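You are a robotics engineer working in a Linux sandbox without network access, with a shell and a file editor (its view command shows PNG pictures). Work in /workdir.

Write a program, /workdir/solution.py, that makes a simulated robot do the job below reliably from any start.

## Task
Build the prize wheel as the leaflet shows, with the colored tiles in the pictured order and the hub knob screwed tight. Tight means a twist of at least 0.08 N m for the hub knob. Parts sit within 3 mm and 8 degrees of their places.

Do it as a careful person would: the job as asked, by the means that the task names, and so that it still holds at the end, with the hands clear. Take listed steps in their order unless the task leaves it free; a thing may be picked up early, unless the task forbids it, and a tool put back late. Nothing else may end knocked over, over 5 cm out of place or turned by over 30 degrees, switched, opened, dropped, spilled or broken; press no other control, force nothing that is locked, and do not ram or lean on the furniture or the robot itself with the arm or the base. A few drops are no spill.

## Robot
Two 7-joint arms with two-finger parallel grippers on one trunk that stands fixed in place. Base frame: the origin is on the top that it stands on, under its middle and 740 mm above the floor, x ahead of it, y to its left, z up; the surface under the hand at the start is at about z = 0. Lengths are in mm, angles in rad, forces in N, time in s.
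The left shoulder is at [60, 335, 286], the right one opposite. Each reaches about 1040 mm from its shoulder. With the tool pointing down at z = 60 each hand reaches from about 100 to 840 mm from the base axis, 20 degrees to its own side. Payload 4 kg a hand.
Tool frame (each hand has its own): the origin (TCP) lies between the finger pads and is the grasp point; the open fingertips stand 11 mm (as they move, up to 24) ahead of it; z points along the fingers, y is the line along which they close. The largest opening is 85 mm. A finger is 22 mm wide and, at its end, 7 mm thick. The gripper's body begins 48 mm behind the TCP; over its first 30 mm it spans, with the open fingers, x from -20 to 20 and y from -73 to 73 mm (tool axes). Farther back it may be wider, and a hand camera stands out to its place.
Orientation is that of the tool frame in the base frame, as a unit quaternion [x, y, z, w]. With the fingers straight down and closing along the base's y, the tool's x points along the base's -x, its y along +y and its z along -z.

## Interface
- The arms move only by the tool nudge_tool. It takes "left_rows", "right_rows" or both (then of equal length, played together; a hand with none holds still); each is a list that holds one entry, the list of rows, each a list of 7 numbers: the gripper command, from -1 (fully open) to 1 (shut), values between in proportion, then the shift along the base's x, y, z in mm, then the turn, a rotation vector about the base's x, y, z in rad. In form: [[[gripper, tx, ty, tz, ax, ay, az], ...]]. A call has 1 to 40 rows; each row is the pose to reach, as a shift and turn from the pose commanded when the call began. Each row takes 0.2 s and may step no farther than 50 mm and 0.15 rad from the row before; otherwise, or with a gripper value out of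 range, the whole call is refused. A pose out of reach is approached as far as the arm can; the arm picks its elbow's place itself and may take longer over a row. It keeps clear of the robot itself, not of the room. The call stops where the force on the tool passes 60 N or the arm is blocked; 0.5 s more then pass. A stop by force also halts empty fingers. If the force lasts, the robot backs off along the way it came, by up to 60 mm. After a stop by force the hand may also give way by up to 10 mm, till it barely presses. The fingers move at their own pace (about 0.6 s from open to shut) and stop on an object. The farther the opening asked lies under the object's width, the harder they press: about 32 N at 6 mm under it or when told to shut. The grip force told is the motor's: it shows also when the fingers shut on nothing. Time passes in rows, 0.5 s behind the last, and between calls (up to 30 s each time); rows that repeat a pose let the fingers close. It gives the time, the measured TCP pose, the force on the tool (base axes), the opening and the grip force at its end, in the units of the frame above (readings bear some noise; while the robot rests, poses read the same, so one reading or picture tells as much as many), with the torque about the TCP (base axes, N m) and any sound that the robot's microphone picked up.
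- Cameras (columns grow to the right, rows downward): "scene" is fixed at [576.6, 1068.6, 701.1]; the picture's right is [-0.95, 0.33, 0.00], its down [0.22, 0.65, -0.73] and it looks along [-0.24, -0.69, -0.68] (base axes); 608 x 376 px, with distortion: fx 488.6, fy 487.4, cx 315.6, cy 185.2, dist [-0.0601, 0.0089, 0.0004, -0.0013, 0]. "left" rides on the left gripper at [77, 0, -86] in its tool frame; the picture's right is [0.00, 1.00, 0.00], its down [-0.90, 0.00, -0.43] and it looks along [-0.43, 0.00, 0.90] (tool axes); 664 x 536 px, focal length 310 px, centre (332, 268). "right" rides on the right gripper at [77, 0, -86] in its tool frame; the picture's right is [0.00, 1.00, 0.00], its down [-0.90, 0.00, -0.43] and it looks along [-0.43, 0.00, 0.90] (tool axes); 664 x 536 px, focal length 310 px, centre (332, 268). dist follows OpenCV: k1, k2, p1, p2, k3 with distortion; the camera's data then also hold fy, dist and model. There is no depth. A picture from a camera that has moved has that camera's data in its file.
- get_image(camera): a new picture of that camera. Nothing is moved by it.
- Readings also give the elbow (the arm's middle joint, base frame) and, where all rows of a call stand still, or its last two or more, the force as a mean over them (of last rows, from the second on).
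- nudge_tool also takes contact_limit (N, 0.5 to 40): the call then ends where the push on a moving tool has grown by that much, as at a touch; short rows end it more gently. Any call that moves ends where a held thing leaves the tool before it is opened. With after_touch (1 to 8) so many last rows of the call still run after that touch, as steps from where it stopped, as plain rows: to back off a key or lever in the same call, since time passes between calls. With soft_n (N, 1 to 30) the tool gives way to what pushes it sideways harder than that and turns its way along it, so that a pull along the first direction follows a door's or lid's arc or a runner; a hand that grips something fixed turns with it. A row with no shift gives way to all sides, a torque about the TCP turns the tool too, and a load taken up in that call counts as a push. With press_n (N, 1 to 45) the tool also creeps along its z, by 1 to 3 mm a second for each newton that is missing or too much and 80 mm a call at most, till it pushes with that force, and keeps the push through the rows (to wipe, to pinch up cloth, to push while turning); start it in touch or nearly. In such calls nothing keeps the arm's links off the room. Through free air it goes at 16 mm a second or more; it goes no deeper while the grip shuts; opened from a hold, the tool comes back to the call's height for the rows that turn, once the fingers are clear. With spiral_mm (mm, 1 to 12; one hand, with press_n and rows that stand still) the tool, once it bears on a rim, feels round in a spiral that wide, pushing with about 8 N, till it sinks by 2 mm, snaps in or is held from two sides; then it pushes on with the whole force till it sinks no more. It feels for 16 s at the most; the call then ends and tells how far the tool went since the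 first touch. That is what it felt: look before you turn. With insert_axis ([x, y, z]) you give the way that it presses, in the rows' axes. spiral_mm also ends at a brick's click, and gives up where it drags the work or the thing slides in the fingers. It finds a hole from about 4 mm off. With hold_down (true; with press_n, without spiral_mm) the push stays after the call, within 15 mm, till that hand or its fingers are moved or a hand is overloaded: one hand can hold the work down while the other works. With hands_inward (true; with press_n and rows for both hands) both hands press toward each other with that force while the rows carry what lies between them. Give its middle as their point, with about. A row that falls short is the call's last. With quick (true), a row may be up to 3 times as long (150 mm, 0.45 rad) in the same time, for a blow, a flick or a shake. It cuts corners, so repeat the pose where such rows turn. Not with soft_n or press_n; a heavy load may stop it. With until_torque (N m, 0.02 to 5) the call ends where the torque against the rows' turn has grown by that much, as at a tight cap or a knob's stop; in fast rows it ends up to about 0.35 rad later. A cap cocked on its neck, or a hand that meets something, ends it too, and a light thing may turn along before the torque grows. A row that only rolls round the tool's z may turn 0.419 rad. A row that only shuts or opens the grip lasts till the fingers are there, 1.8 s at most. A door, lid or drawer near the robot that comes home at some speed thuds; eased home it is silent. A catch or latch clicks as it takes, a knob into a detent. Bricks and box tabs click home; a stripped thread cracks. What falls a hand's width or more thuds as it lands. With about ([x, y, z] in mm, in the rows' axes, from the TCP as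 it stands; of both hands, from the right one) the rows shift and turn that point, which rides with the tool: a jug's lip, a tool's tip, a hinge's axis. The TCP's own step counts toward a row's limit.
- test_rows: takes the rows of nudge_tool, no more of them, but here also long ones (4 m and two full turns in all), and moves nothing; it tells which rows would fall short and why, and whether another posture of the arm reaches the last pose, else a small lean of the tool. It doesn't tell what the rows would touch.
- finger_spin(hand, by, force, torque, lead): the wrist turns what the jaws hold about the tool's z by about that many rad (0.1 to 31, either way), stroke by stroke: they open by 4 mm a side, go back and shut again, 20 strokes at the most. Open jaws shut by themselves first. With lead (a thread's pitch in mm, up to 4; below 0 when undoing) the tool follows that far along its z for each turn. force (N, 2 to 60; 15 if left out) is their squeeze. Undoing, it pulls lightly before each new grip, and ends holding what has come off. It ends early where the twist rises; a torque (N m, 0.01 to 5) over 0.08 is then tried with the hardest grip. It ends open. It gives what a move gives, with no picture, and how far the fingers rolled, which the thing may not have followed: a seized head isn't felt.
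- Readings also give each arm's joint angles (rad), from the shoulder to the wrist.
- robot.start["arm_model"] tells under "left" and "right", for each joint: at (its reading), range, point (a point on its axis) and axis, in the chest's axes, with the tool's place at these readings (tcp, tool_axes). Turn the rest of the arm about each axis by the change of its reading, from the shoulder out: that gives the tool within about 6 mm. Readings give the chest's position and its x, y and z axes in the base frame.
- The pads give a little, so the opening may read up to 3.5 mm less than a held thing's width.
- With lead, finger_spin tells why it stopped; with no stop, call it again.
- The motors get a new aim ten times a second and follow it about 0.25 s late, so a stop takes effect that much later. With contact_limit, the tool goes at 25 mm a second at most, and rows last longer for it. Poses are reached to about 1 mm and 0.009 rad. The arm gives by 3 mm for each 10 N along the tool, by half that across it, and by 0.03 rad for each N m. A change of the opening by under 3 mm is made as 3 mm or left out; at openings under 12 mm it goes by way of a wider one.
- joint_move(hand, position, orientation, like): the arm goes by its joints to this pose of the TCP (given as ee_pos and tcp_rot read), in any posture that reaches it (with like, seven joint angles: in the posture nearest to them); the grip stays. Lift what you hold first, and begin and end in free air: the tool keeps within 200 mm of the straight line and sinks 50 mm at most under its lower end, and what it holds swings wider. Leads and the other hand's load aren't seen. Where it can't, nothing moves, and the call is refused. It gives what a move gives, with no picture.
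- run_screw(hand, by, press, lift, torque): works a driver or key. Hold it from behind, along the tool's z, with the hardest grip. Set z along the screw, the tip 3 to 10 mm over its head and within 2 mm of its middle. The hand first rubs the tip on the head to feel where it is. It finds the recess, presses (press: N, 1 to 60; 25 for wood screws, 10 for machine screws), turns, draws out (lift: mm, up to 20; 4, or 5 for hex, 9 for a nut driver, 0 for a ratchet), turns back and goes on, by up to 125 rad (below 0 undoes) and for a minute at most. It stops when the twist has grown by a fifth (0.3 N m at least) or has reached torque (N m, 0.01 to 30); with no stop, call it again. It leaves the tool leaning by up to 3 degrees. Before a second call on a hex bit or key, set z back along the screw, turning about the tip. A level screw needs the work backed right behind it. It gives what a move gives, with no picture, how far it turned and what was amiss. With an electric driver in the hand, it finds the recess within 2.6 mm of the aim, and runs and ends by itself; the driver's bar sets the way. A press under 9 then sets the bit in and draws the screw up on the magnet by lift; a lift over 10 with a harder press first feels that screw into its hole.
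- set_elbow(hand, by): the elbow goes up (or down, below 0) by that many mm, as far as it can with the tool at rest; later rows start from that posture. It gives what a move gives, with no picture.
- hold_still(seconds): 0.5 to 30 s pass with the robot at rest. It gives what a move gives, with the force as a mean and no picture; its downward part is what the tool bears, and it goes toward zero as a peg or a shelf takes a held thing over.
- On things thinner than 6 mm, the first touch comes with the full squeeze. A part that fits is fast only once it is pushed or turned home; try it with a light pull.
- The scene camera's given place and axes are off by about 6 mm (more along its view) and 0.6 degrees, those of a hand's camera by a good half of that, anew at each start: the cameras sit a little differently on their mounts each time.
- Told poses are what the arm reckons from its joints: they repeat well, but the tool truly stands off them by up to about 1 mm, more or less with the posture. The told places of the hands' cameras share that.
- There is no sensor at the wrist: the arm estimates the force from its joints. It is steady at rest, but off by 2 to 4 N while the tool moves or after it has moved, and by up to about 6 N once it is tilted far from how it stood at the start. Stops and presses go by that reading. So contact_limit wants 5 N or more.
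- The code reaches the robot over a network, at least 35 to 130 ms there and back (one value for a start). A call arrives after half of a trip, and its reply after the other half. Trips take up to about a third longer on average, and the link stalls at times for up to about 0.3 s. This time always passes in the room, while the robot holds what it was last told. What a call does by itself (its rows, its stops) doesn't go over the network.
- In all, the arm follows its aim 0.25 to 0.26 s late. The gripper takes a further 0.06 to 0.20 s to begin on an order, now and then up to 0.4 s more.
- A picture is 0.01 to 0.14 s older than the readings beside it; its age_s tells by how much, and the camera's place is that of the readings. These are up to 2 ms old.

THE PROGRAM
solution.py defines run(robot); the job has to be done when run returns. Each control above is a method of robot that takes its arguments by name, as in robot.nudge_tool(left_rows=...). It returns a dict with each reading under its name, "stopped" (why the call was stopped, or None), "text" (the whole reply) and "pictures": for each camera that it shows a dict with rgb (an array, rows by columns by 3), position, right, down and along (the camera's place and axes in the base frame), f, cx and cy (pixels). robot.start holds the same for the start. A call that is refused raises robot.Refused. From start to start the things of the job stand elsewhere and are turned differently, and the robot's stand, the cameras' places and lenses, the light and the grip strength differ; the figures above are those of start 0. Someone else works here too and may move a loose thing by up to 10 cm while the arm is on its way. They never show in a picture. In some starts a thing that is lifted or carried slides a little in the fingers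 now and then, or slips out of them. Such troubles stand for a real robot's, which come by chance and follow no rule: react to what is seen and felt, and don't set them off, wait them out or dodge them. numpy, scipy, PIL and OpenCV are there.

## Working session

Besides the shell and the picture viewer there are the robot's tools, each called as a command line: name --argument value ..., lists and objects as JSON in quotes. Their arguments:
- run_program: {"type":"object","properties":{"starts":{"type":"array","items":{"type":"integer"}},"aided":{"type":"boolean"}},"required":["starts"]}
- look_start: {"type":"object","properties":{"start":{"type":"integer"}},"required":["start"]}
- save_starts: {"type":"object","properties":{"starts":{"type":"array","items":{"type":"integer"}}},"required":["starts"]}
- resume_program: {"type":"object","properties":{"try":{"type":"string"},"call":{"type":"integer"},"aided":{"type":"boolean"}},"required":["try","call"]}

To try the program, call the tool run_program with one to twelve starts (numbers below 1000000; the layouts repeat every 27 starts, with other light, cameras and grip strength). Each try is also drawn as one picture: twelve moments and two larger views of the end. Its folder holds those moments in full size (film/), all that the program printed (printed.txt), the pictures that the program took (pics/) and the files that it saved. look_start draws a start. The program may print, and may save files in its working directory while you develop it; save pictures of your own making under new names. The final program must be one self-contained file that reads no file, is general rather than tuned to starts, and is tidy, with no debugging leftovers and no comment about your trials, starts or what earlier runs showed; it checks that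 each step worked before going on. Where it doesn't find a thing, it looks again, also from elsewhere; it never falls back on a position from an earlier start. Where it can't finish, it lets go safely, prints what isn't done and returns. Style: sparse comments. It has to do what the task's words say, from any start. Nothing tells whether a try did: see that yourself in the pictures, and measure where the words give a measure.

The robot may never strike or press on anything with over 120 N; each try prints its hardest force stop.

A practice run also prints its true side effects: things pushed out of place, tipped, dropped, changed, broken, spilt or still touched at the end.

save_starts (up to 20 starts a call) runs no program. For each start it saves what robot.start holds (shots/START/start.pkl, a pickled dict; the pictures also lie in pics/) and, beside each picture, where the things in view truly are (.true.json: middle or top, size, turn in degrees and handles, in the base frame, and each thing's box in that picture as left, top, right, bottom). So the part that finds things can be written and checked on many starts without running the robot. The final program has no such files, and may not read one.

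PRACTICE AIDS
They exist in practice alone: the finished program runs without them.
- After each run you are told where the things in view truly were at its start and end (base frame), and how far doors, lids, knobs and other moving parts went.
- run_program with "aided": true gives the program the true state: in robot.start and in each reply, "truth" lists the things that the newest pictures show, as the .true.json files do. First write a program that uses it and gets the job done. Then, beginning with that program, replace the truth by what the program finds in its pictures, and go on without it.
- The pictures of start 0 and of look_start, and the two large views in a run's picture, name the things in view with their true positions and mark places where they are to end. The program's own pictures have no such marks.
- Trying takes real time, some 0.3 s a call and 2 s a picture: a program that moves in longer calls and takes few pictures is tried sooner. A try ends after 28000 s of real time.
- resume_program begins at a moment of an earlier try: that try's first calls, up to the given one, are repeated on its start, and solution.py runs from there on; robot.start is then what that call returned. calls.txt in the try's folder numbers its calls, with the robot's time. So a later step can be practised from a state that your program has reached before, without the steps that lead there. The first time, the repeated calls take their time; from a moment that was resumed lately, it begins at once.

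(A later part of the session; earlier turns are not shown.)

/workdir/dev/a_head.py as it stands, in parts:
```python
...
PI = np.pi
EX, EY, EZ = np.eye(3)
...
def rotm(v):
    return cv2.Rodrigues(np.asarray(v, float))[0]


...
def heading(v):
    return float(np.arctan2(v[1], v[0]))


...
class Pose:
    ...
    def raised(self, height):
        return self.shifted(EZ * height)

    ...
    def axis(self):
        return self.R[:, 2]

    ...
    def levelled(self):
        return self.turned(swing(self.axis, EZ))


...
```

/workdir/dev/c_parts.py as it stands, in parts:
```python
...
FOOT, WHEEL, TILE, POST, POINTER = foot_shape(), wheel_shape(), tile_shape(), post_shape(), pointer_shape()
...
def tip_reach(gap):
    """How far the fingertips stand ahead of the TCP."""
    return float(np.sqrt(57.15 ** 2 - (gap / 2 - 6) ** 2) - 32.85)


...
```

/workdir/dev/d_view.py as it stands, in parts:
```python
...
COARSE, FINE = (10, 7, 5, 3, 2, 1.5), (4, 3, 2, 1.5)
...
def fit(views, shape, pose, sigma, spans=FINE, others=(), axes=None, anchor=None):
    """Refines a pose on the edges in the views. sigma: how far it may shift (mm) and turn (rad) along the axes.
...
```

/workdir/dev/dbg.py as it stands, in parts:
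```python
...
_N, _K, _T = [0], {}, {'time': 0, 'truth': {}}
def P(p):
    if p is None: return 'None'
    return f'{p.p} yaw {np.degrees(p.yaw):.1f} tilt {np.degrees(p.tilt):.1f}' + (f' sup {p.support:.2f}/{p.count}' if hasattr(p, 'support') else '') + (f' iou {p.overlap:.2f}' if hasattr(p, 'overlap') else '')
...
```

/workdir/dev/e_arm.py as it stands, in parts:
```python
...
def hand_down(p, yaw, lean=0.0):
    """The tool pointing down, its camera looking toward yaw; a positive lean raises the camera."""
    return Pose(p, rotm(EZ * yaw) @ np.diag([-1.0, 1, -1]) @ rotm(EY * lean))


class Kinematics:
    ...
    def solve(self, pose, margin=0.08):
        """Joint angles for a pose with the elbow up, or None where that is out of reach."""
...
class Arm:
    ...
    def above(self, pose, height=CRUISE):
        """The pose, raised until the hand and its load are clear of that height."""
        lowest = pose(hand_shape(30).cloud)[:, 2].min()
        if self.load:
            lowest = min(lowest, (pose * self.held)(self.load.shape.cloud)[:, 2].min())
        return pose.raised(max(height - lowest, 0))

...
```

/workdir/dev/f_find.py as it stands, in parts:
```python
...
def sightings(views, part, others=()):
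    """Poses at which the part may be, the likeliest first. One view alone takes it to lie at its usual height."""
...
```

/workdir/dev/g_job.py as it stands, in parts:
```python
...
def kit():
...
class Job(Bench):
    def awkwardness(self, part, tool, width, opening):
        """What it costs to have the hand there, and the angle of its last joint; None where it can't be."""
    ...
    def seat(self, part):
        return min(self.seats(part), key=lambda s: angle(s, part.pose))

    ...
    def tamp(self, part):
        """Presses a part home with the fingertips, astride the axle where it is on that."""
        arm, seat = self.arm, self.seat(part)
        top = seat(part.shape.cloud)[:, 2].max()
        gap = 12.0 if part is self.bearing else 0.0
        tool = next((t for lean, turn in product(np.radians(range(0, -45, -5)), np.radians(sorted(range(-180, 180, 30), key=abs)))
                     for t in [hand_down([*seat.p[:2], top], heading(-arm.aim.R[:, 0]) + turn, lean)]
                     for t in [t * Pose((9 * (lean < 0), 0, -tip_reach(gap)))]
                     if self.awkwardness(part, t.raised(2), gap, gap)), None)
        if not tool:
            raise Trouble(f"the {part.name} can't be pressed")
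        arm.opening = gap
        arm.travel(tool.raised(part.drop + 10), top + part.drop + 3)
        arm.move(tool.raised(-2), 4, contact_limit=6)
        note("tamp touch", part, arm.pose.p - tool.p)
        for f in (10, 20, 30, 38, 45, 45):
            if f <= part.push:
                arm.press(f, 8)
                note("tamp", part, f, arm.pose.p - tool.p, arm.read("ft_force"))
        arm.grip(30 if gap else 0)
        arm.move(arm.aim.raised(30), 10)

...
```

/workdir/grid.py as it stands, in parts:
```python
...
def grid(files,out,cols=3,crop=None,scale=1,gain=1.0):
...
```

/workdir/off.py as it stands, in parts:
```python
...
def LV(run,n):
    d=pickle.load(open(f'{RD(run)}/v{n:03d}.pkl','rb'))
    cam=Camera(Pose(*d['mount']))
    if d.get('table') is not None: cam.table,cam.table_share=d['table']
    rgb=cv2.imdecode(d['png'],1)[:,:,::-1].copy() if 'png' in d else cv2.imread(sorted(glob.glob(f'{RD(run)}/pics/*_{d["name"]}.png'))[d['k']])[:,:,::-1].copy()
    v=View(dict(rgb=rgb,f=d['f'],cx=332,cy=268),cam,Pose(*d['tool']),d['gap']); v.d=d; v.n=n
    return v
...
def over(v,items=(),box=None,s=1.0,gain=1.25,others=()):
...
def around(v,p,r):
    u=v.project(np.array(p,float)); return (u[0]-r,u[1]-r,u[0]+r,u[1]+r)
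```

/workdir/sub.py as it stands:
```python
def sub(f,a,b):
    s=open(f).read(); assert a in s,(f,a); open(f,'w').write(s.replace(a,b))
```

```bash
cd /workdir && ls; cat mk.sh; cat dev/a_head.py dev/b_shape.py dev/dbg.py dev/y1.py; cat off.py tr.py grid.py sub.py
```

```text
P6.pkl
__pycache__
col.py
col2.py
dev
dev_old
dev_old2
geo.py
grid.py
m1.py
m2.py
m3.py
meas.py
mk.sh
mont.py
off.py
pics
resume.txt
runs
shots
solution.py
start0
sub.py
t.txt
t1.py
tr.py
v
#!/bin/bash
cd /workdir/dev; cat a_head.py b_shape.py c_parts.py d_view.py e_arm.py f_find.py g_job.py "$@" > ../solution.py; python3 -m py_compile ../solution.py
"""Builds the prize wheel: bearing, wheel, tiles, pegs, washer, knob, post, pointer."""
from dataclasses import dataclass
from functools import cached_property, lru_cache
from heapq import heapify, heappop, heappush
from itertools import product

import cv2
import numpy as np
from scipy.spatial.transform import Rotation as Rot

PI = np.pi
EX, EY, EZ = np.eye(3)


# ---------------------------------------------------------------- geometry

def rotm(v):
    return cv2.Rodrigues(np.asarray(v, float))[0]


def rotv(R):
    return Rot.from_matrix(R).as_rotvec()


def wrap(a, period=2 * PI):
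    return (a + period / 2) % period - period / 2


def unit(v):
    return v / np.linalg.norm(v, axis=-1, keepdims=True)


def norm(v):
    return float(np.linalg.norm(v))


def heading(v):
    return float(np.arctan2(v[1], v[0]))


def polar(r, a, z=0.0):
    return np.array([r * np.cos(a), r * np.sin(a), z])


def swing(a, b):
    """The least rotation that takes the direction a to b."""
    axis = np.cross(a, b)
    if norm(axis) < 1e-9:
        return np.eye(3) if a @ b > 0 else rotm(PI * unit(np.cross(a, [0.6, 0.8, 0.1])))
    return rotm(unit(axis) * np.arctan2(norm(axis), a @ b))


class Pose:
    def __init__(self, p=(0, 0, 0), R=None):
        self.p = np.array(p, float)
        self.R = np.eye(3) if R is None else np.array(R, float)

    def __call__(self, X):
        return np.asarray(X, float) @ self.R.T + self.p

    def __mul__(self, other):
        return Pose(self(other.p), self.R @ other.R)

    def inv(self):
        return Pose(-self.R.T @ self.p, self.R.T)

    def shifted(self, d):
        return Pose(self.p + d, self.R)

    def raised(self, height):
        return self.shifted(EZ * height)

    def turned(self, R, about=None):
        about = self.p if about is None else about
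        return Pose(about + R @ (self.p - about), R @ self.R)

    @property
    def yaw(self):
        return heading(self.R[:, 0])

    @property
    def axis(self):
        return self.R[:, 2]

    @property
    def tilt(self):
        return float(np.arccos(np.clip(self.R[2, 2], -1, 1)))

    def levelled(self):
        return self.turned(swing(self.axis, EZ))


def between(a, b, s):
    return Pose(a.p + s * (b.p - a.p), rotm(s * rotv(b.R @ a.R.T)) @ a.R)


def angle(a, b):
    return norm(rotv(a.R @ b.R.T))


def flat(x, y, z, yaw=0.0):
    return Pose((x, y, z), rotm(EZ * yaw))


# ---------------------------------------------------------------- shapes

class Shape:
    """A part as convex solids, and the edges by which it is found in a picture."""

    def __init__(self, step=1.5):
        self.step = step
        self.solids, self.barrels = [], []
        self.points, self.tangents, self.weights = np.zeros((0, 3)), np.zeros((0, 3)), np.zeros(0)

    def add(self, points, tangents, weight):
        if weight:
            self.points = np.r_[self.points, points]
            self.tangents = np.r_[self.tangents, np.broadcast_to(tangents, points.shape)]
            self.weights = np.r_[self.weights, np.full(len(points), weight)]
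        return self

    def line(self, a, b, weight=1.0):
        a, b = np.array(a, float), np.array(b, float)
        n = max(1, round(norm(b - a) / self.step))
        return self.add(a + (b - a) * ((np.arange(n) + 0.5) / n)[:, None], unit(b - a), weight)

    def loop(self, corners, z, weight=1.0):
        for a, b in zip(corners, np.roll(corners, -1, 0)):
            self.line([*a, z], [*b, z], weight)
        return self

    def ring(self, r, z, at=(0, 0), weight=1.0):
        a = np.linspace(0, 2 * PI, max(16, round(2 * PI * r / self.step)), endpoint=False)
        c, s = np.cos(a), np.sin(a)
        return self.add(np.c_[at[0] + r * c, at[1] + r * s, 0 * a + z], np.c_[-s, c, 0 * a], weight)

    def solid(self, corners, z0, z1):
        corners = np.array(corners, float)
        side = unit(np.roll(corners, -1, 0) - corners)
        normals = np.c_[side[:, 1], -side[:, 0], np.zeros(len(side))]
        offsets = (normals[:, :2] * corners).sum(1)
        hull = np.r_[np.c_[corners, 0 * offsets + z0], np.c_[corners, 0 * offsets + z1]]
        self.solids.append((np.r_[normals, [EZ, -EZ]], np.r_[offsets, z1, -z0], hull))
        return self

    def prism(self, corners, z0, z1, top=1.0, bottom=1.0, sides=1.0):
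        for c in corners:
            self.line([*c, z0], [*c, z1], sides)
        return self.solid(corners, z0, z1).loop(corners, z1, top).loop(corners, z0, bottom)

    def cylinder(self, r, z0, z1, at=(0, 0), top=1.0, bottom=1.0, sides=1.0):
        if sides:
            self.barrels.append((np.array([*at, 0.0]), r, z0, z1, sides))
        return self.solid(polygon(r, 24) + at, z0, z1).ring(r, z1, at, top).ring(r, z0, at, bottom)

    def hides(self, points, eye):
        """Which of the points a solid hides from the eye (both in the shape's frame)."""
        hidden = np.zeros(len(points), bool)
        rays = eye - points
        for normals, offsets, _ in self.solids:
            room = offsets - 0.08 - points @ normals.T
            rate = rays @ normals.T
            t = room / np.where(np.abs(rate) < 1e-9, 1e-9, rate)
            hidden |= np.where(rate < 0, t, 0).max(1) < np.where(rate >= 0, t, 1).min(1)
        return hidden

    def edges(self, eye):
        P, T, W = [self.points], [self.tangents], [self.weights]
        for at, r, z0, z1, weight in self.barrels:
            d = (eye - at)[:2]
            if norm(d) > 2 * r:
                n = max(2, round((z1 - z0) / self.step))
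                z = z0 + (z1 - z0) * (np.arange(n) + 0.5) / n
                for sign in (-1, 1):
                    P.append(at + polar(r, heading(d) + sign * np.arccos(r / norm(d))) + z[:, None] * EZ)
                    T.append(np.tile(EZ, (n, 1)))
                    W.append(np.full(n, weight))
        P, T, W = np.concatenate(P), np.concatenate(T), np.concatenate(W)
        seen = ~self.hides(P, eye)
        return P[seen], T[seen], W[seen]

    @cached_property
    def cloud(self):
        return np.concatenate([self.points[::2], *(hull for _, _, hull in self.solids)])

    @cached_property
    def radius(self):
        return float(np.linalg.norm(self.cloud, axis=1).max())

    @cached_property
    def middle(self):
        return (self.cloud.min(0) + self.cloud.max(0)) / 2

    @cached_property
    def extent(self):
        return float(np.linalg.norm(self.cloud - self.middle, axis=1).max())

    def distance(self, points):
        """About how far the nearest of the points is from the solids; below 0 inside them."""
        return min((points @ normals.T - offsets).max(1).min() for normals, offsets, _ in self.solids)


def polygon(r, n):
    a = np.arange(n) * 2 * PI / n
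    return r * np.c_[np.cos(a), np.sin(a)]


def box(x0, x1, y0, y1):
    return np.array([(x0, y0), (x1, y0), (x1, y1), (x0, y1)], float)



def clearance(shape, pose, others, most=12.0):
    """The room between a shape and the table or the other shapes."""
    points = pose(shape.cloud)
    room = min(most, points[:, 2].min())
    for other, at in others:
        near = points[np.linalg.norm(points - at.p, axis=1) < other.radius + 3 * most]
        if len(near):
            room = min(room, other.distance(at.inv()(near)), shape.distance((pose.inv() * at)(other.cloud)))
    return float(room)

# ---- development aids
import pickle as _pk
np.set_printoptions(precision=2, suppress=True, linewidth=170)
_N, _K, _T = [0], {}, {'time': 0, 'truth': {}}
def P(p):
    if p is None: return 'None'
    return f'{p.p} yaw {np.degrees(p.yaw):.1f} tilt {np.degrees(p.tilt):.1f}' + (f' sup {p.support:.2f}/{p.count}' if hasattr(p, 'support') else '') + (f' iou {p.overlap:.2f}' if hasattr(p, 'overlap') else '')
def note(*a):
    print(f'[{_T["time"]:.0f} v{_N[0]}]', *(x.name if isinstance(x, (Part, Arm)) else P(x) if isinstance(x, Pose) else f'{x:.2f}' if isinstance(x, float) else x for x in a))
_look = Arm.look
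def _look2(self):
    v = _look(self)
    _N[0] += 1
    _K[self.name] = _K.get(self.name, 0) + 1
    c = self.camera
    _pk.dump(dict(png=cv2.imencode('.png', v.rgb[:, :, ::-1])[1], k=_K[self.name], f=v.f, tool=(v.tool.p, v.tool.R), gap=v.gap, mount=(c.mount.p, c.mount.R), name=self.name, table=(c.table, c.table_share),
                  held=self.load and (self.load.name, self.held.p, self.held.R), truth=self.reading.get('truth'),
                  things=[(t.name, t.pose.p, t.pose.R) for t in _T['job'].things if t.pose]), open(f'v{_N[0]:03d}.pkl', 'wb'))
    return v
Arm.look = _look2
_call = Arm.call
def _call2(self, control, **o):
    r = _call(self, control, **o)
    _T['time'] = self.reading['time']
    extra = [l for l in r.split('\n') if not l.startswith(('time', 'left_', 'right_', 'chest', 'left joints', 'right joints', 'stops so far'))]
    o = {k: v for k, v in o.items() if not k.endswith('rows') and k != 'insert_axis'}
    if extra and not (o.get('contact_limit') and len(extra) == 1 and 'as much as was asked' in extra[0]):
        note('   ', self, control, o, 'F', self.read('ft_force'), 'gap', self.gap, extra)
    q = self.joints
    if abs(q[2]) > 0.8: note('    swivel', self, q)
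    return r
Arm.call = _call2
_init = Job.__init__
def _init2(self, robot):
    _T['job'] = self
    _init(self, robot)
Job.__init__ = _init2
_rec = Bench.recognise
def _rec2(self, part, views):
    r = _rec(self, part, views)
    note('recognise', part, r, part.pose)
    return r
Job.recognise = _rec2
_tinit = Trouble.__init__
def _tinit2(self, *a):
    _tinit(self, *a); note('TROUBLE', *a)
Trouble.__init__ = _tinit2
class _Count:
    def __init__(self, robot): self.r, self.n, self.start = robot, 0, robot.start; self.Refused = robot.Refused
    def __getattr__(self, k):
        f = getattr(self.r, k)
        def g(**a):
            self.n += 1
            return f(**a)
        return g
_SKIP = object()
def _enc(job, x):
    if isinstance(x, Pose): return ('@P', x.p, x.R)
    if isinstance(x, Part): return ('@T', job.things.index(x))
    if isinstance(x, Arm): return ('@A', x.name)
    if isinstance(x, (list, set, tuple)):
        r = [_enc(job, y) for y in x]
        return _SKIP if any(y is _SKIP for y in r) else ('@L', type(x).__name__, r)
    if x is None or isinstance(x, (int, float, str, bool, np.ndarray, np.generic)): return x
    return _SKIP
def _dec(job, arms, x):
    if isinstance(x, tuple):
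        if x[0] == '@P': return Pose(x[1], x[2])
        if x[0] == '@T': return job.things[x[1]]
        if x[0] == '@A': return arms[x[1]]
        return {'list': list, 'set': set, 'tuple': tuple}[x[1]](_dec(job, arms, y) for y in x[2])
    return x
_STATIC = {'things', 'steps', 'grips', 'rests', 'colours', 'tiles', 'pegs', 'overviews', 'entry', 'push', 'drop', 'level', 'seat', 'base', 'name'}
def _objs(job):
    arms = sorted(job.arms, key=lambda a: a.name)
    return [job, *job.things, *arms, *(a.camera for a in arms), job.scene_camera]
def checkpoint(job, part):
    state = [{k: e for k, v in vars(o).items() if k not in _STATIC and (e := _enc(job, v)) is not _SKIP} for o in _objs(job)]
    _pk.dump((job.robot.n, state), open(f'ck{job.robot.n}.pkl', 'wb'))
    note('CHECKPOINT', job.robot.n, part)
def run(robot):
    r = _Count(robot)
    job = Job(r)
    if robot.start['time'] > 1:
        r.n, state = _pk.load(open(open('/workdir/resume.txt').read().strip(), 'rb'))
        arms = {a.name: a for a in job.arms}
        for o, s in zip(_objs(job), state):
            for k, v in s.items(): setattr(o, k, _dec(job, arms, v))
    if 'tweak' in globals(): tweak(job)
    job.run()
def tweak(job):
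    s = job.survey
    def survey():
        s()
        for t in job.things: note('at', t, t.sure, t.pose)
        job.stereo(job.washer.pose.p, PI / 2)
        job.stereo(job.washer.pose.p, PI / 2, 115)
        for t in job.steps: t.done = True
    job.survey = survey
import sys,glob,pickle,types
sys.path.insert(0,'/workdir')
import os
for _f in ['a_head','b_shape','c_parts','d_view','e_arm','f_find','g_job']:
    if os.path.exists(f'/workdir/dev/{_f}.py'): exec(compile(open(f'/workdir/dev/{_f}.py').read(),_f,'exec'))
from grid import *
np.set_printoptions(precision=2, suppress=True, linewidth=170)
def P(p):
    if p is None: return 'None'
    return f'{p.p} yaw {np.degrees(p.yaw):.1f} tilt {np.degrees(p.tilt):.1f}' + (f' sup {p.support:.2f}/{p.count}' if hasattr(p, 'support') else '') + (f' iou {p.overlap:.2f}' if hasattr(p,'overlap') else '')
def RD(run): return sorted(glob.glob(f'/workdir/runs/{run}*'))[0]
def LV(run,n):
    d=pickle.load(open(f'{RD(run)}/v{n:03d}.pkl','rb'))
    cam=Camera(Pose(*d['mount']))
    if d.get('table') is not None: cam.table,cam.table_share=d['table']
    rgb=cv2.imdecode(d['png'],1)[:,:,::-1].copy() if 'png' in d else cv2.imread(sorted(glob.glob(f'{RD(run)}/pics/*_{d["name"]}.png'))[d['k']])[:,:,::-1].copy()
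    v=View(dict(rgb=rgb,f=d['f'],cx=332,cy=268),cam,Pose(*d['tool']),d['gap']); v.d=d; v.n=n
    return v
def SV(s):
    st=pickle.load(open(f'/workdir/shots/{s}/start.pkl','rb')); out=[]
    for c in ('scene','left','right'):
        p=st['pictures'][c]
        v=View(p,Camera(Pose()),told_camera(p)) if c=='scene' else View(p,Camera(TOLD_MOUNT),told_camera(p)*TOLD_MOUNT.inv(),st[c+'_finger_gap'])
        v.n=f'{s}{c}'; out.append(v)
    return out
PAL=np.array([(150,190,150),(110,160,205),(30,50,100),(20,20,20),(255,255,255),(200,130,255),(0,0,220),(0,120,255),(0,240,240),(0,150,0),(180,180,0),(230,60,0),(160,0,130)],np.uint8)
def lab(v,s=0.5):
    im=PAL[v.labels]; im[v.unhidden==0]//=3
    im=cv2.resize(im,None,fx=s,fy=s,interpolation=cv2.INTER_NEAREST); cv2.putText(im,str(getattr(v,'n','')),(3,14),0,0.5,(255,0,255),1); return im
def over(v,items=(),box=None,s=1.0,gain=1.25,others=()):
    box=box or (0,0,664,536); box=[int(max(b,0)) for b in box]
    im=v.rgb[box[1]:box[3],box[0]:box[2],::-1]
    im=cv2.resize(im,None,fx=s,fy=s,interpolation=cv2.INTER_CUBIC if s>=1 else cv2.INTER_AREA); im=(255*(im/255.)**(1/gain)).astype(np.uint8)
    for sh,po in items:
        X=po(sh.edges(po.inv()(v.cam.p))[0]); X=X[v.sees(X,others)]
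        for q in (v.project(X)-box[:2]+.5)*s-.5: cv2.circle(im,(int(q[0]*16),int(q[1]*16)),10,(255,0,255),-1,cv2.LINE_AA,4)
    cv2.putText(im,str(getattr(v,'n','')),(3,14),0,0.5,(255,255,0),1)
    return im
def around(v,p,r):
    u=v.project(np.array(p,float)); return (u[0]-r,u[1]-r,u[0]+r,u[1]+r)
import json,glob
def truth(s):
    out={}
    for c in ['scene','left','right']:
        for t in json.load(open(f'shots/{s}/pics/000_{c}.true.json'))['things']:
            out[(t['name'],tuple(t['centre']))]=t
    return list(out.values())
if __name__=='__main__':
  names={}
  for s in range(27):
    T=truth(s)
    print('==',s, end=' ')
    for t in T:
        names.setdefault(t['name'],set()).add(tuple(t['size']))
        if t['name'] not in('prize tile','brass peg'): print(t['name'].split()[-1],[int(x) for x in t['centre']],int(t['yaw']),t['tilt'],end=' | ')
    print()
  print(names)
import cv2,numpy as np,sys
def grid(files,out,cols=3,crop=None,scale=1,gain=1.0):
    ims=[]
    for f in files:
        im=cv2.imread(f) if isinstance(f,str) else f
        if crop: im=im[crop[1]:crop[3],crop[0]:crop[2]]
        if gain!=1: im=(255*(im/255.)**(1/gain)).astype(np.uint8)
        if scale!=1: im=cv2.resize(im,None,fx=scale,fy=scale,interpolation=cv2.INTER_CUBIC if scale>1 else cv2.INTER_AREA)
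        im=im.copy()
        if isinstance(f,str): cv2.putText(im,f.split('/')[-1][:-4],(3,16),0,0.55,(255,255,0),1)
        ims.append(im)
    h=max(i.shape[0] for i in ims); w=max(i.shape[1] for i in ims)
    ims=[np.pad(i,((0,h-i.shape[0]),(0,w-i.shape[1]),(0,0))) for i in ims]
    while len(ims)%cols: ims.append(np.zeros_like(ims[0]))
    cv2.imwrite(out,np.vstack([np.hstack(ims[i:i+cols]) for i in range(0,len(ims),cols)]))
def zoom(f,box,s,gain=1.3):
    im=(cv2.imread(f) if isinstance(f,str) else f)[box[1]:box[3],box[0]:box[2]]
    im=cv2.resize(im,None,fx=s,fy=s,interpolation=cv2.INTER_CUBIC)
    im=(255*(im/255.)**(1/gain)).astype(np.uint8)
    for x in range((box[0]//20+1)*20,box[2],20):
        X=int((x-box[0]+.5)*s); cv2.line(im,(X,0),(X,8),(0,0,255)); cv2.putText(im,str(x),(X-12,20),0,0.4,(0,0,255))
    for y in range((box[1]//20+1)*20,box[3],20):
        Y=int((y-box[1]+.5)*s); cv2.line(im,(0,Y),(8,Y),(0,0,255)); cv2.putText(im,str(y),(9,Y+4),0,0.4,(0,0,255))
    return im
def sub(f,a,b):
    s=open(f).read(); assert a in s,(f,a); open(f,'w').write(s.replace(a,b))
```

```bash
cd /workdir; ls runs; ls runs/019*/ | head -50; cat resume.txt
```

```text
002_start1
004_start0
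005_start0
006_start2
007_start0
007_start7
008_start0
009_start0
011_start0
012_start0
013_start0
014_start0
015_start0
016_start0
017_start0
018_start11
019_start0
020_start1
020_start10
020_start11
020_start18
020_start19
020_start21
020_start25
020_start3
020_start4
020_start8
calls.txt
ck60.pkl
film
film.png
pics
printed.txt
solution.py
v001.pkl
v002.pkl
v003.pkl
v004.pkl
v005.pkl
v006.pkl
v007.pkl
v008.pkl
v009.pkl
v010.pkl
v011.pkl
v012.pkl
v013.pkl
v014.pkl
v015.pkl
v016.pkl
v017.pkl
v018.pkl
v019.pkl
v020.pkl
v021.pkl
v022.pkl
v023.pkl
v024.pkl
v025.pkl
v026.pkl
v027.pkl
v028.pkl
v029.pkl
v030.pkl
v031.pkl
v032.pkl
v033.pkl
v034.pkl
v035.pkl
v036.pkl
v037.pkl
v038.pkl
v039.pkl
v040.pkl
v041.pkl
v042.pkl
v043.pkl
/workdir/runs/016_start0/ck83.pkl
```

View /workdir/start0/pics/000_scene.png

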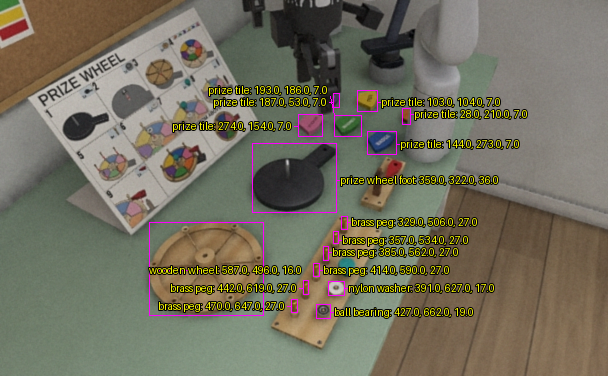

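```bash
cd /workdir && cat runs/019_start0/printed.txt | tail -60; python3 - <<'E'
from sub import sub
sub('dev/dbg.py','''    print(f'[{_T["time"]:.0f} v{_N[0]}]', *(x.name if isinstance(x, (Part, Arm)) else P(x) if isinstance(x, Pose) else f'{x:.2f}' if isinstance(x, float) else x for x in a))''',
'''    with open('log.txt', 'a') as f:
        print(f'[{_T["time"]:.0f} v{_N[0]}]', *(x.name if isinstance(x, (Part, Arm)) else P(x) if isinstance(x, Pose) else f'{x:.2f}' if isinstance(x, float) else x for x in a), file=f)''')
sub('dev/g_job.py','''        gap = 12.0 if part is self.bearing else 0.0
        tool = next((t for lean, turn in product(np.radians(range(0, -45, -5)), np.radians(sorted(range(-180, 180, 30), key=abs)))
                     for t in [hand_down([*seat.p[:2], top], heading(-arm.aim.R[:, 0]) + turn, lean)]
                     for t in [t * Pose((9 * (lean < 0), 0, -tip_reach(gap)))]
                     if self.awkwardness(part, t.raised(2), gap, gap)), None)''',
'''        gap = 14.5 if part is self.bearing else 0.0
        tool = next((t for lean, turn in product(np.radians(range(0, -45, -5)), np.radians(sorted(range(-180, 180, 30), key=abs)))
                     for t in [hand_down([*seat.p[:2], top], heading(-arm.aim.R[:, 0]) + turn, lean)]
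                     for t in [t * Pose((9 * (lean < 0), 0, -tip_reach(gap)))]
                     if arm.kin.solve(t) is not None and arm.kin.solve(arm.above(t)) is not None), None)''')
E
./mk.sh dbg.py; echo /workdir/runs/019_start0/ck60.pkl > resume.txt; sed -n 55,65p runs/019_start0/calls.txt
```

```text
[78 v22] TROUBLE the bearing is not where it was
[80 v22] plan bearing 0.05 [ 0.    0.   21.48] yaw -60.0 tilt 180.0 22
[82 v23] confirm bearing [426.39 662.74  19.46] yaw 43.3 tilt 0.2 sup 0.73/266 0.73
[84 v24] confirm bearing [426.82 662.48  19.82] yaw 43.3 tilt 0.3 sup 0.65/533 0.74
[92 v25] held bearing [386.51 341.37  90.66] yaw 2.8 tilt 2.9 sup 0.62/214 [-0.61  0.06  1.16] [ 0.01 -3.03 -0.  ]
[92 v25] confirm foot [387.09 340.95  -0.77] yaw -147.3 tilt 0.4 sup 0.78/413 0.78
[93 v26] held bearing [386.83 340.42  78.79] yaw 2.9 tilt 3.6 sup 0.59/214 [ 0.01 -0.02 -0.15] [ 0.   -3.72 -0.  ]
[93 v26] confirm foot [387.12 341.23  -0.67] yaw -147.3 tilt 0.3 sup 0.85/393 0.86
[96 v26] touch bearing [ 0.52  0.03 40.79] [0.6, -1.7, -1.6]
[98 v26] press bearing [ 0.62  0.03 39.89] [-2.0, -2.0, 8.5]
[105 v26] tamp touch bearing [-0.58  0.28 42.42]
[107 v26] tamp bearing 10 [ 0.52 -0.22 40.22] [-0.3, -1.4, 9.8]
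[109 v26] tamp bearing 20 [ 0.62 -0.42 39.82] [-2.2, -1.3, 19.7]
[111 v26] tamp bearing 30 [ 0.82 -0.42 39.72] [-4.2, -1.2, 31.8]
[114 v26] tamp bearing 38 [ 0.92 -0.32 39.52] [-5.2, -1.2, 36.8]
[116 v26] tamp bearing 45 [ 3.72 -3.32 38.02] [-2.6, -6.7, 45.7]
[119 v26] tamp bearing 45 [ 4.42 -2.72 37.72] [-2.0, -5.6, 44.8]
[123 v27] confirm foot [387.43 340.94  -0.58] yaw -147.4 tilt 0.1 sup 0.82/466 0.82
[123 v27] confirm bearing [386.91 342.28  20.91] yaw 2.6 tilt 0.0 sup 0.09/216 0.08
[123 v27] seated bearing [0. 0. 0.] 0.00
[127 v29] recognise bearing False [387.43 340.94  20.92] yaw 2.6 tilt 0.0
[132 v31] recognise bearing False [387.43 340.94  20.92] yaw 2.6 tilt 0.0
[137 v33] recognise bearing False [387.43 340.94  20.92] yaw 2.6 tilt 0.0
[144 v35] recognise bearing False [387.43 340.94  20.92] yaw 2.6 tilt 0.0
[151 v37] recognise bearing False [387.43 340.94  20.92] yaw 2.6 tilt 0.0
[157 v38] recognise bearing False [387.43 340.94  20.92] yaw 2.6 tilt 0.0
[171 v42] recognise bearing False [387.43 340.94  20.92] yaw 2.6 tilt 0.0
[188 v46] recognise bearing False [387.43 340.94  20.92] yaw 2.6 tilt 0.0
[201 v49] recognise bearing False [387.43 340.94  20.92] yaw 2.6 tilt 0.0
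[220 v53] recognise bearing False [387.43 340.94  20.92] yaw 2.6 tilt 0.0
[247 v60] recognise bearing False [387.43 340.94  20.92] yaw 2.6 tilt 0.0
[260 v62] recognise bearing False [387.43 340.94  20.92] yaw 2.6 tilt 0.0
[270 v64] recognise bearing False [387.43 340.94  20.92] yaw 2.6 tilt 0.0
[270 v64] TROUBLE the bearing is not to be seen
[276 v66] recognise bearing False [387.43 340.94  20.92] yaw 2.6 tilt 0.0
[281 v68] recognise bearing False [387.43 340.94  20.92] yaw 2.6 tilt 0.0
[288 v70] recognise bearing True [267.13 278.13   8.76] yaw 28.8 tilt 79.2
[288 v70] TROUBLE the bearing can't be taken up
[302 v72] recognise bearing False [267.13 278.13   8.76] yaw 28.8 tilt 79.2
[306 v74] recognise bearing False [267.13 278.13   8.76] yaw 28.8 tilt 79.2
[312 v76] recognise bearing False [267.13 278.13   8.76] yaw 28.8 tilt 79.2
[318 v78] recognise bearing False [267.13 278.13   8.76] yaw 28.8 tilt 79.2
[329 v81] recognise bearing False [267.13 278.13   8.76] yaw 28.8 tilt 79.2
[334 v82] recognise bearing False [267.13 278.13   8.76] yaw 28.8 tilt 79.2
[355 v89] recognise bearing False [267.13 278.13   8.76] yaw 28.8 tilt 79.2
[357 v90] TROUBLE the bearing is not to be seen
[366 v92] recognise bearing True [127.21 274.32   6.25] yaw 22.4 tilt 61.6
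[366 v92] TROUBLE the bearing can't be taken up
[371 v92] TROUBLE the bearing is not in its place
Traceback (most recent call last):
  File "solution.py", line 1500, in run
    job.run()
    ~~~~~~~^^
  File "solution.py", line 1404, in run
    raise Trouble(f"the {part.name} is not in its place")
<run_path>.Trouble: the bearing is not in its place
55 67.8 s test_rows
56 67.9 s test_rows
57 71.0 s nudge_tool
58 71.1 s get_image
59 72.6 s nudge_tool
60 72.7 s get_image
61 73.6 s test_rows
62 76.6 s nudge_tool
63 76.7 s get_image
64 78.4 s nudge_tool
65 78.5 s get_image
```

resume_program --try "019_start0" --call 60

```text
start 0: the program crashed; ended at 306 s after 187 calls; force stops 0; side effects: none; picture: runs/021_start0/film.png
truly, at the start (base frame, mm): prize wheel foot middle [359.0, 322.0, 36.0], turned -147.0 degrees; ball bearing middle [427.0, 662.0, 19.0], turned -135.0 degrees; wooden wheel middle [587.0, 496.0, 16.0], turned -135.0 degrees; prize tile middle [274.0, 154.0, 7.0], turned -134.0 degrees; brass peg middle [470.0, 647.0, 27.0], turned -135.0 degrees; prize tile middle [144.0, 273.0, 7.0], turned -152.0 degrees; brass peg middle [442.0, 619.0, 27.0], turned -135.0 degrees; prize tile middle [103.0, 104.0, 7.0], turned -122.0 degrees; brass peg middle [414.0, 590.0, 27.0], turned -135.0 degrees; prize tile middle [187.0, 53.0, 7.0], turned -113.0 degrees; brass peg middle [385.0, 562.0, 27.0], turned -135.0 degrees; prize tile middle [193.0, 186.0, 7.0], turned -147.0 degrees; brass peg middle [357.0, 534.0, 27.0], turned -135.0 degrees; prize tile middle [28.0, 210.0, 7.0], turned -120.0 degrees; brass peg middle [329.0, 506.0, 27.0], turned -135.0 degrees; nylon washer middle [391.0, 627.0, 17.0], turned -135.0 degrees
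truly, at the end (base frame, mm): prize wheel foot middle [359.0, 322.0, 36.0], turned -147.0 degrees; wooden wheel middle [388.0, 341.0, 41.0], turned -147.0 degrees; prize tile middle [362.0, 289.0, 36.0], turned -27.0 degrees; brass peg middle [470.0, 647.0, 27.0], turned -135.0 degrees; prize tile middle [551.0, 495.0, 7.0], turned 30.0 degrees; brass peg middle [442.0, 619.0, 27.0], turned -135.0 degrees; prize tile middle [103.0, 104.0, 7.0], turned -122.0 degrees; brass peg middle [414.0, 590.0, 27.0], turned -135.0 degrees; prize tile middle [187.0, 53.0, 7.0], turned -113.0 degrees; brass peg middle [385.0, 562.0, 27.0], turned -135.0 degrees; prize tile middle [193.0, 186.0, 7.0], turned -147.0 degrees; brass peg middle [357.0, 534.0, 27.0], turned -135.0 degrees; prize tile middle [28.0, 210.0, 7.0], turned -120.0 degrees; brass peg middle [329.0, 506.0, 27.0], turned -135.0 degrees; nylon washer middle [391.0, 627.0, 17.0], turned -135.0 degrees; pointer post middle [231.0, 440.0, 44.0], turned -135.0 degrees
Traceback (most recent call last):
  File "solution.py", line 1501, in run
    job.run()
    ~~~~~~~^^
  File "solution.py", line 1404, in run
    raise Trouble(f"the {part.name} is not in its place")
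<run_path>.Trouble: the blue tile is not in its place
```

```bash
cd /workdir && cat runs/021_start0/log.txt | cut -c1-220
```

```text
[0 v0] CHECKPOINT 60 bearing
[0 v0] plan bearing 0.15 [ 0.    0.   21.48] yaw -60.0 tilt 180.0 22
[76 v1] confirm bearing [425.29 662.53  19.91] yaw 44.5 tilt 20.1 sup 0.74/260 0.75
[76 v1] TROUBLE the bearing is not where it was
[78 v1] plan bearing 0.41 [ 0.    0.   21.48] yaw -60.0 tilt 180.0 22
[79 v2] confirm bearing [424.44 662.79  19.86] yaw 46.3 tilt 32.6 sup 0.54/239 0.54
[81 v3] confirm bearing [426.05 662.66  18.52] yaw 41.4 tilt 2.3 sup 0.77/514 0.79
[81 v3] TROUBLE the bearing is not where it was
[83 v3] plan bearing 0.05 [ 0.    0.   21.48] yaw -30.0 tilt 180.0 22
[85 v4] confirm bearing [426.43 662.91  19.05] yaw 41.6 tilt 0.2 sup 0.74/266 0.72
[86 v5] confirm bearing [426.78 662.87  19.51] yaw 41.6 tilt 0.3 sup 0.71/532 0.74
[95 v6] held bearing [386.25 340.6   90.5 ] yaw 2.4 tilt 2.4 sup 0.63/221 [-0.4   0.01  0.53] [ 0.01 -2.4   0.  ]
[95 v6] confirm foot [387.04 341.14  -0.93] yaw -147.3 tilt 0.3 sup 0.81/393 0.80
[96 v7] held bearing [386.75 340.76  79.11] yaw 2.5 tilt 3.1 sup 0.60/221 [ 0.03  0.01 -0.17] [ 0.01 -3.03  0.  ]
[96 v7] confirm foot [387.22 341.08  -0.93] yaw -147.4 tilt 0.1 sup 0.80/351 0.80
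[99 v7] touch bearing [ 0.44 -0.13 42.18] [-0.6, 0.2, 0.7]
[100 v7] press bearing [ 0.44 -0.13 42.18] [-2.2, 0.1, 8.4]
[106 v7] tamp touch bearing [-0.52  0.22 41.85]
[108 v7] tamp bearing 10 [ 0.38  0.32 40.25] [-6.1, -1.7, 11.4]
[111 v7] tamp bearing 20 [ 0.28  0.52 38.65] [-6.8, -1.5, 19.3]
[113 v7] tamp bearing 30 [ 0.18  0.42 29.85] [-5.9, -1.6, 25.6]
[115 v7] tamp bearing 38 [-0.02  0.62  9.65] [-6.9, -1.7, 26.2]
[118 v7] tamp bearing 45 [0.58 0.52 0.65] [-8.8, -3.0, 42.5]
[120 v7] tamp bearing 45 [0.58 0.52 0.65] [-9.2, -3.0, 44.1]
[125 v8] confirm foot [387.01 341.    -0.9 ] yaw -147.3 tilt 0.2 sup 0.82/387 0.82
[125 v8] confirm bearing [387.81 340.67  21.14] yaw 2.7 tilt 0.1 sup 0.63/226 0.62
[125 v8] seated bearing [ 0.8  -0.33  0.53] 0.00
[125 v8] CHECKPOINT 100 wheel
[125 v8] plan wheel 0.06 [ 0.    0.   36.23] yaw 150.0 tilt 180.0 34
[128 v9] confirm wheel [586.84 495.81  -0.02] yaw -135.1 tilt 0.2 sup 0.95/684 0.95
[129 v10] confirm wheel [586.58 495.96  -0.21] yaw -135.1 tilt 0.1 sup 0.87/1334 0.85
[137 v11] held wheel [386.87 340.87  87.88] yaw -155.4 tilt 0.1 sup 0.82/468 [-0.37  0.03  0.22] [0.01 0.14 8.21]
[139 v12] held wheel [386.6  341.02  75.1 ] yaw -147.4 tilt 0.0 sup 0.84/469 [ 0.01 -0.01  0.01] [0.   0.01 0.01]
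[144 v12] touch wheel [1.24 0.09 0.44] [-0.1, -2.0, 1.3]
[148 v13] confirm wheel [387.69 341.15  24.72] yaw -147.3 tilt 0.1 sup 0.88/753 0.88
[148 v13] seated wheel [0.67 0.15 0.61] 0.00
[148 v13] CHECKPOINT 119 pink tile
[148 v13] plan pink tile 4.40 [ 0.    0.   20.92] yaw 90.0 tilt 180.0 49
[154 v13]     swivel left [-0.04  0.39 -0.92  2.29  0.51  0.67  1.1 ]
[154 v14] confirm pink tile [273.91 153.65   6.62] yaw 135.6 tilt 0.3 sup 0.84/184 0.84
[155 v15] confirm pink tile [273.9  153.76   6.41] yaw 135.6 tilt 0.5 sup 0.85/363 0.92
[165 v16] held pink tile [359.11 288.49  57.47] yaw -117.8 tilt 1.8 sup 0.81/149 [-0.77  0.2   0.27] [-0.1   1.73  0.25]
[165 v16] confirm wheel [387.51 341.    24.67] yaw -147.4 tilt 0.1 sup 0.88/458 0.87
[166 v17] held pink tile [359.67 287.77  42.86] yaw -117.6 tilt 3.2 sup 0.86/146 [-0.62  0.2   1.74] [-0.02 -3.13  0.21]
[166 v17] confirm wheel [387.54 341.13  24.7 ] yaw -147.4 tilt 0.1 sup 0.81/408 0.81
[169 v17] touch pink tile [ 0.82  0.38 -1.66] [-2.1, -0.6, 2.2]
[173 v18] confirm wheel [387.82 341.06  24.74] yaw -146.6 tilt 0.1 sup 0.88/774 0.89
[173 v18] confirm pink tile [361.78 288.62  36.35] yaw -117.1 tilt 0.1 sup 0.91/184 0.90
[173 v18] seated pink tile [0.65 0.74 0.12] 0.47
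[173 v18] CHECKPOINT 138 blue tile
[173 v18] plan blue tile 13.14 [ 7.73  0.   10.96] yaw 180.0 tilt 145.0 80.40
[176 v19] confirm blue tile [143.27 273.33   5.61] yaw 118.2 tilt 0.3 sup 0.69/224 0.68
[178 v20] confirm blue tile [143.2  272.71   6.53] yaw 118.3 tilt 0.4 sup 0.62/448 0.69
[202 v22] recognise blue tile True [551.49 494.67   4.51] yaw -0.4 tilt 11.1
[202 v22] plan blue tile 5.23 [14.    0.   12.94] yaw 180.0 tilt 180.0 80.40
[206 v23] confirm blue tile [551.6  494.26   4.06] yaw 0.1 tilt 3.1 sup 0.87/224 0.87
[207 v24] confirm blue tile [551.62 494.33   4.27] yaw 0.2 tilt 3.7 sup 0.81/448 0.76
[224 v26] recognise blue tile True [550.24 494.77   5.21] yaw -30.4 tilt 12.0
[224 v26] plan blue tile 5.23 [14.    0.   12.94] yaw 180.0 tilt 180.0 80.40
[227 v27] confirm blue tile [550.02 494.94   4.27] yaw -29.7 tilt 14.8 sup 0.87/164 0.82
[229 v28] confirm blue tile [550.17 494.48   2.93] yaw -30.2 tilt 15.3 sup 0.61/360 0.55
[246 v30] recognise blue tile True [551.78 492.2    5.73] yaw -60.0 tilt 11.2
[246 v30] plan blue tile 5.23 [14.    0.   12.94] yaw 180.0 tilt 180.0 80.40
[249 v31] confirm blue tile [552.18 492.15   4.37] yaw -60.4 tilt 9.5 sup 0.87/194 0.87
[251 v32] confirm blue tile [552.26 491.63   3.32] yaw -60.5 tilt 8.8 sup 0.74/418 0.69
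[267 v34] recognise blue tile True [551.02 494.91   5.12] yaw -60.3 tilt 12.4
[267 v34] plan blue tile 5.04 [14.78  0.   10.9 ] yaw 180.0 tilt 175.0 80.40
[271 v35] confirm blue tile [550.64 494.68   4.62] yaw -60.2 tilt 7.5 sup 0.88/194 0.88
[272 v36] confirm blue tile [550.84 494.51   4.19] yaw -60.3 tilt 6.0 sup 0.81/389 0.76
[288 v38] recognise blue tile True [550.05 494.95   5.41] yaw -59.6 tilt 10.7
[288 v38] plan blue tile 4.80 [14.    0.   10.94] yaw 180.0 tilt 180.0 80.40
[292 v39] confirm blue tile [550.33 494.83   4.53] yaw -60.0 tilt 8.8 sup 0.88/194 0.88
[293 v40] confirm blue tile [550.56 494.61   3.48] yaw -60.0 tilt 8.4 sup 0.76/418 0.72
[306 v40] TROUBLE the blue tile is not in its place
```

View /workdir/runs/021_start0/film.png

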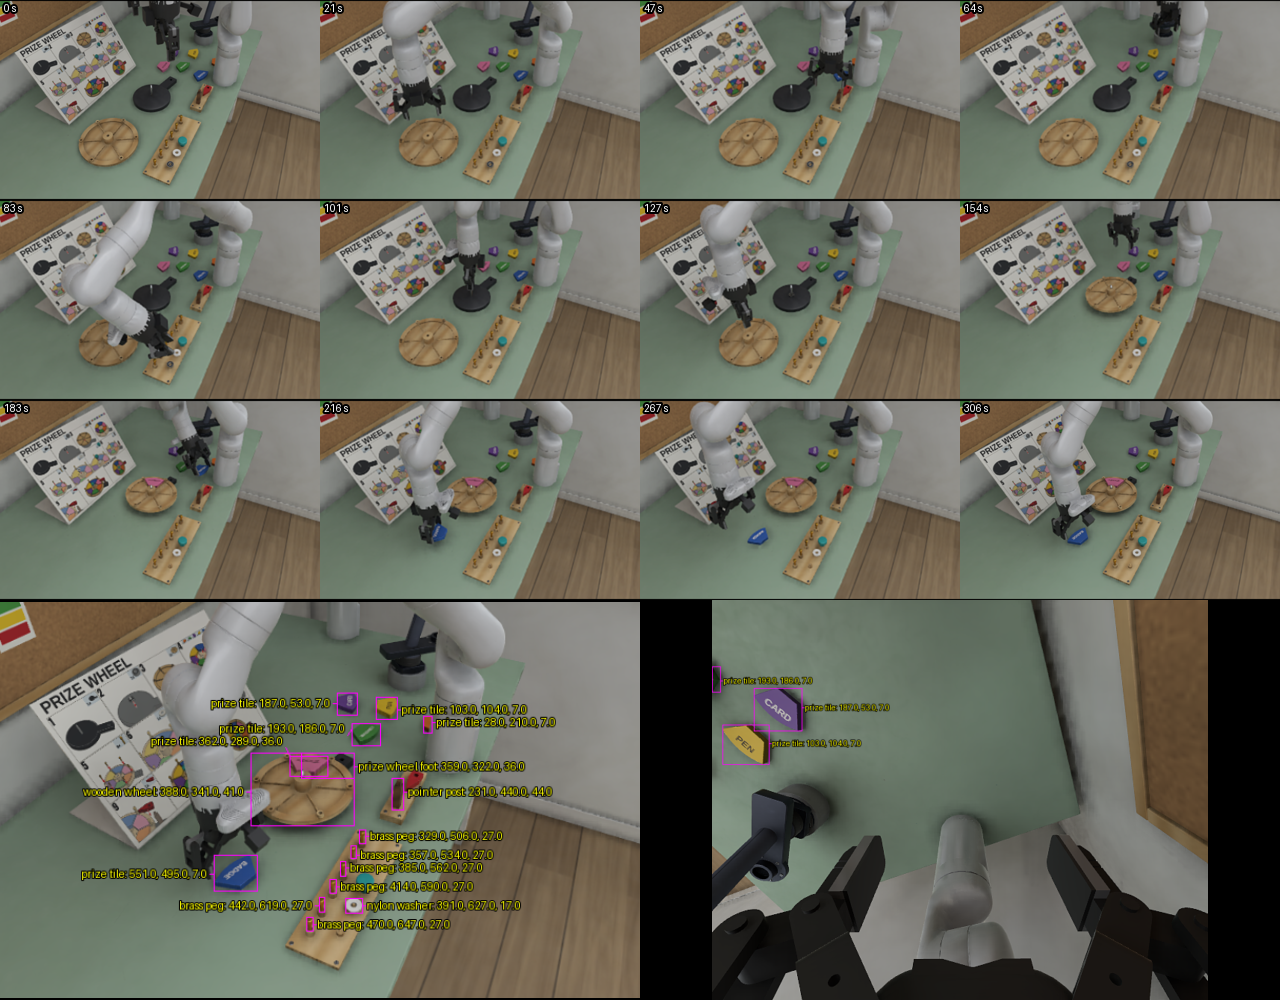

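```bash
cd /workdir && cat > t1.py <<'E'
from off import *
parts=kit(); tile=parts[3][1]
vs=[LV('021',21),LV('021',22)]
f=sightings(vs,tile)[0]; print(P(f))
lv=fit(vs,TILE,Pose([*f.p[:2],6.5],f.levelled().R if f.axis[2]>0 else (f*Pose(R=rotm(EX*PI))).levelled().R),[4,4,0.5,0,0,0.2],COARSE); print(P(lv))
ims=[]
for v in vs:
    b=around(v,f.p,70)
    ims+=[over(v,[],b,3,1.6),over(v,[(TILE,f)],b,3,1.6),over(v,[(TILE,lv)],b,3,1.6)]
grid(ims,'v/a.png',3)
E
python3 t1.py
```

```text
[551.49 494.67   4.51] yaw -0.4 tilt 11.1 sup 0.76/340 iou 0.94
[551.22 494.07   5.82] yaw 0.2 tilt 0.0 sup 0.68/388
```

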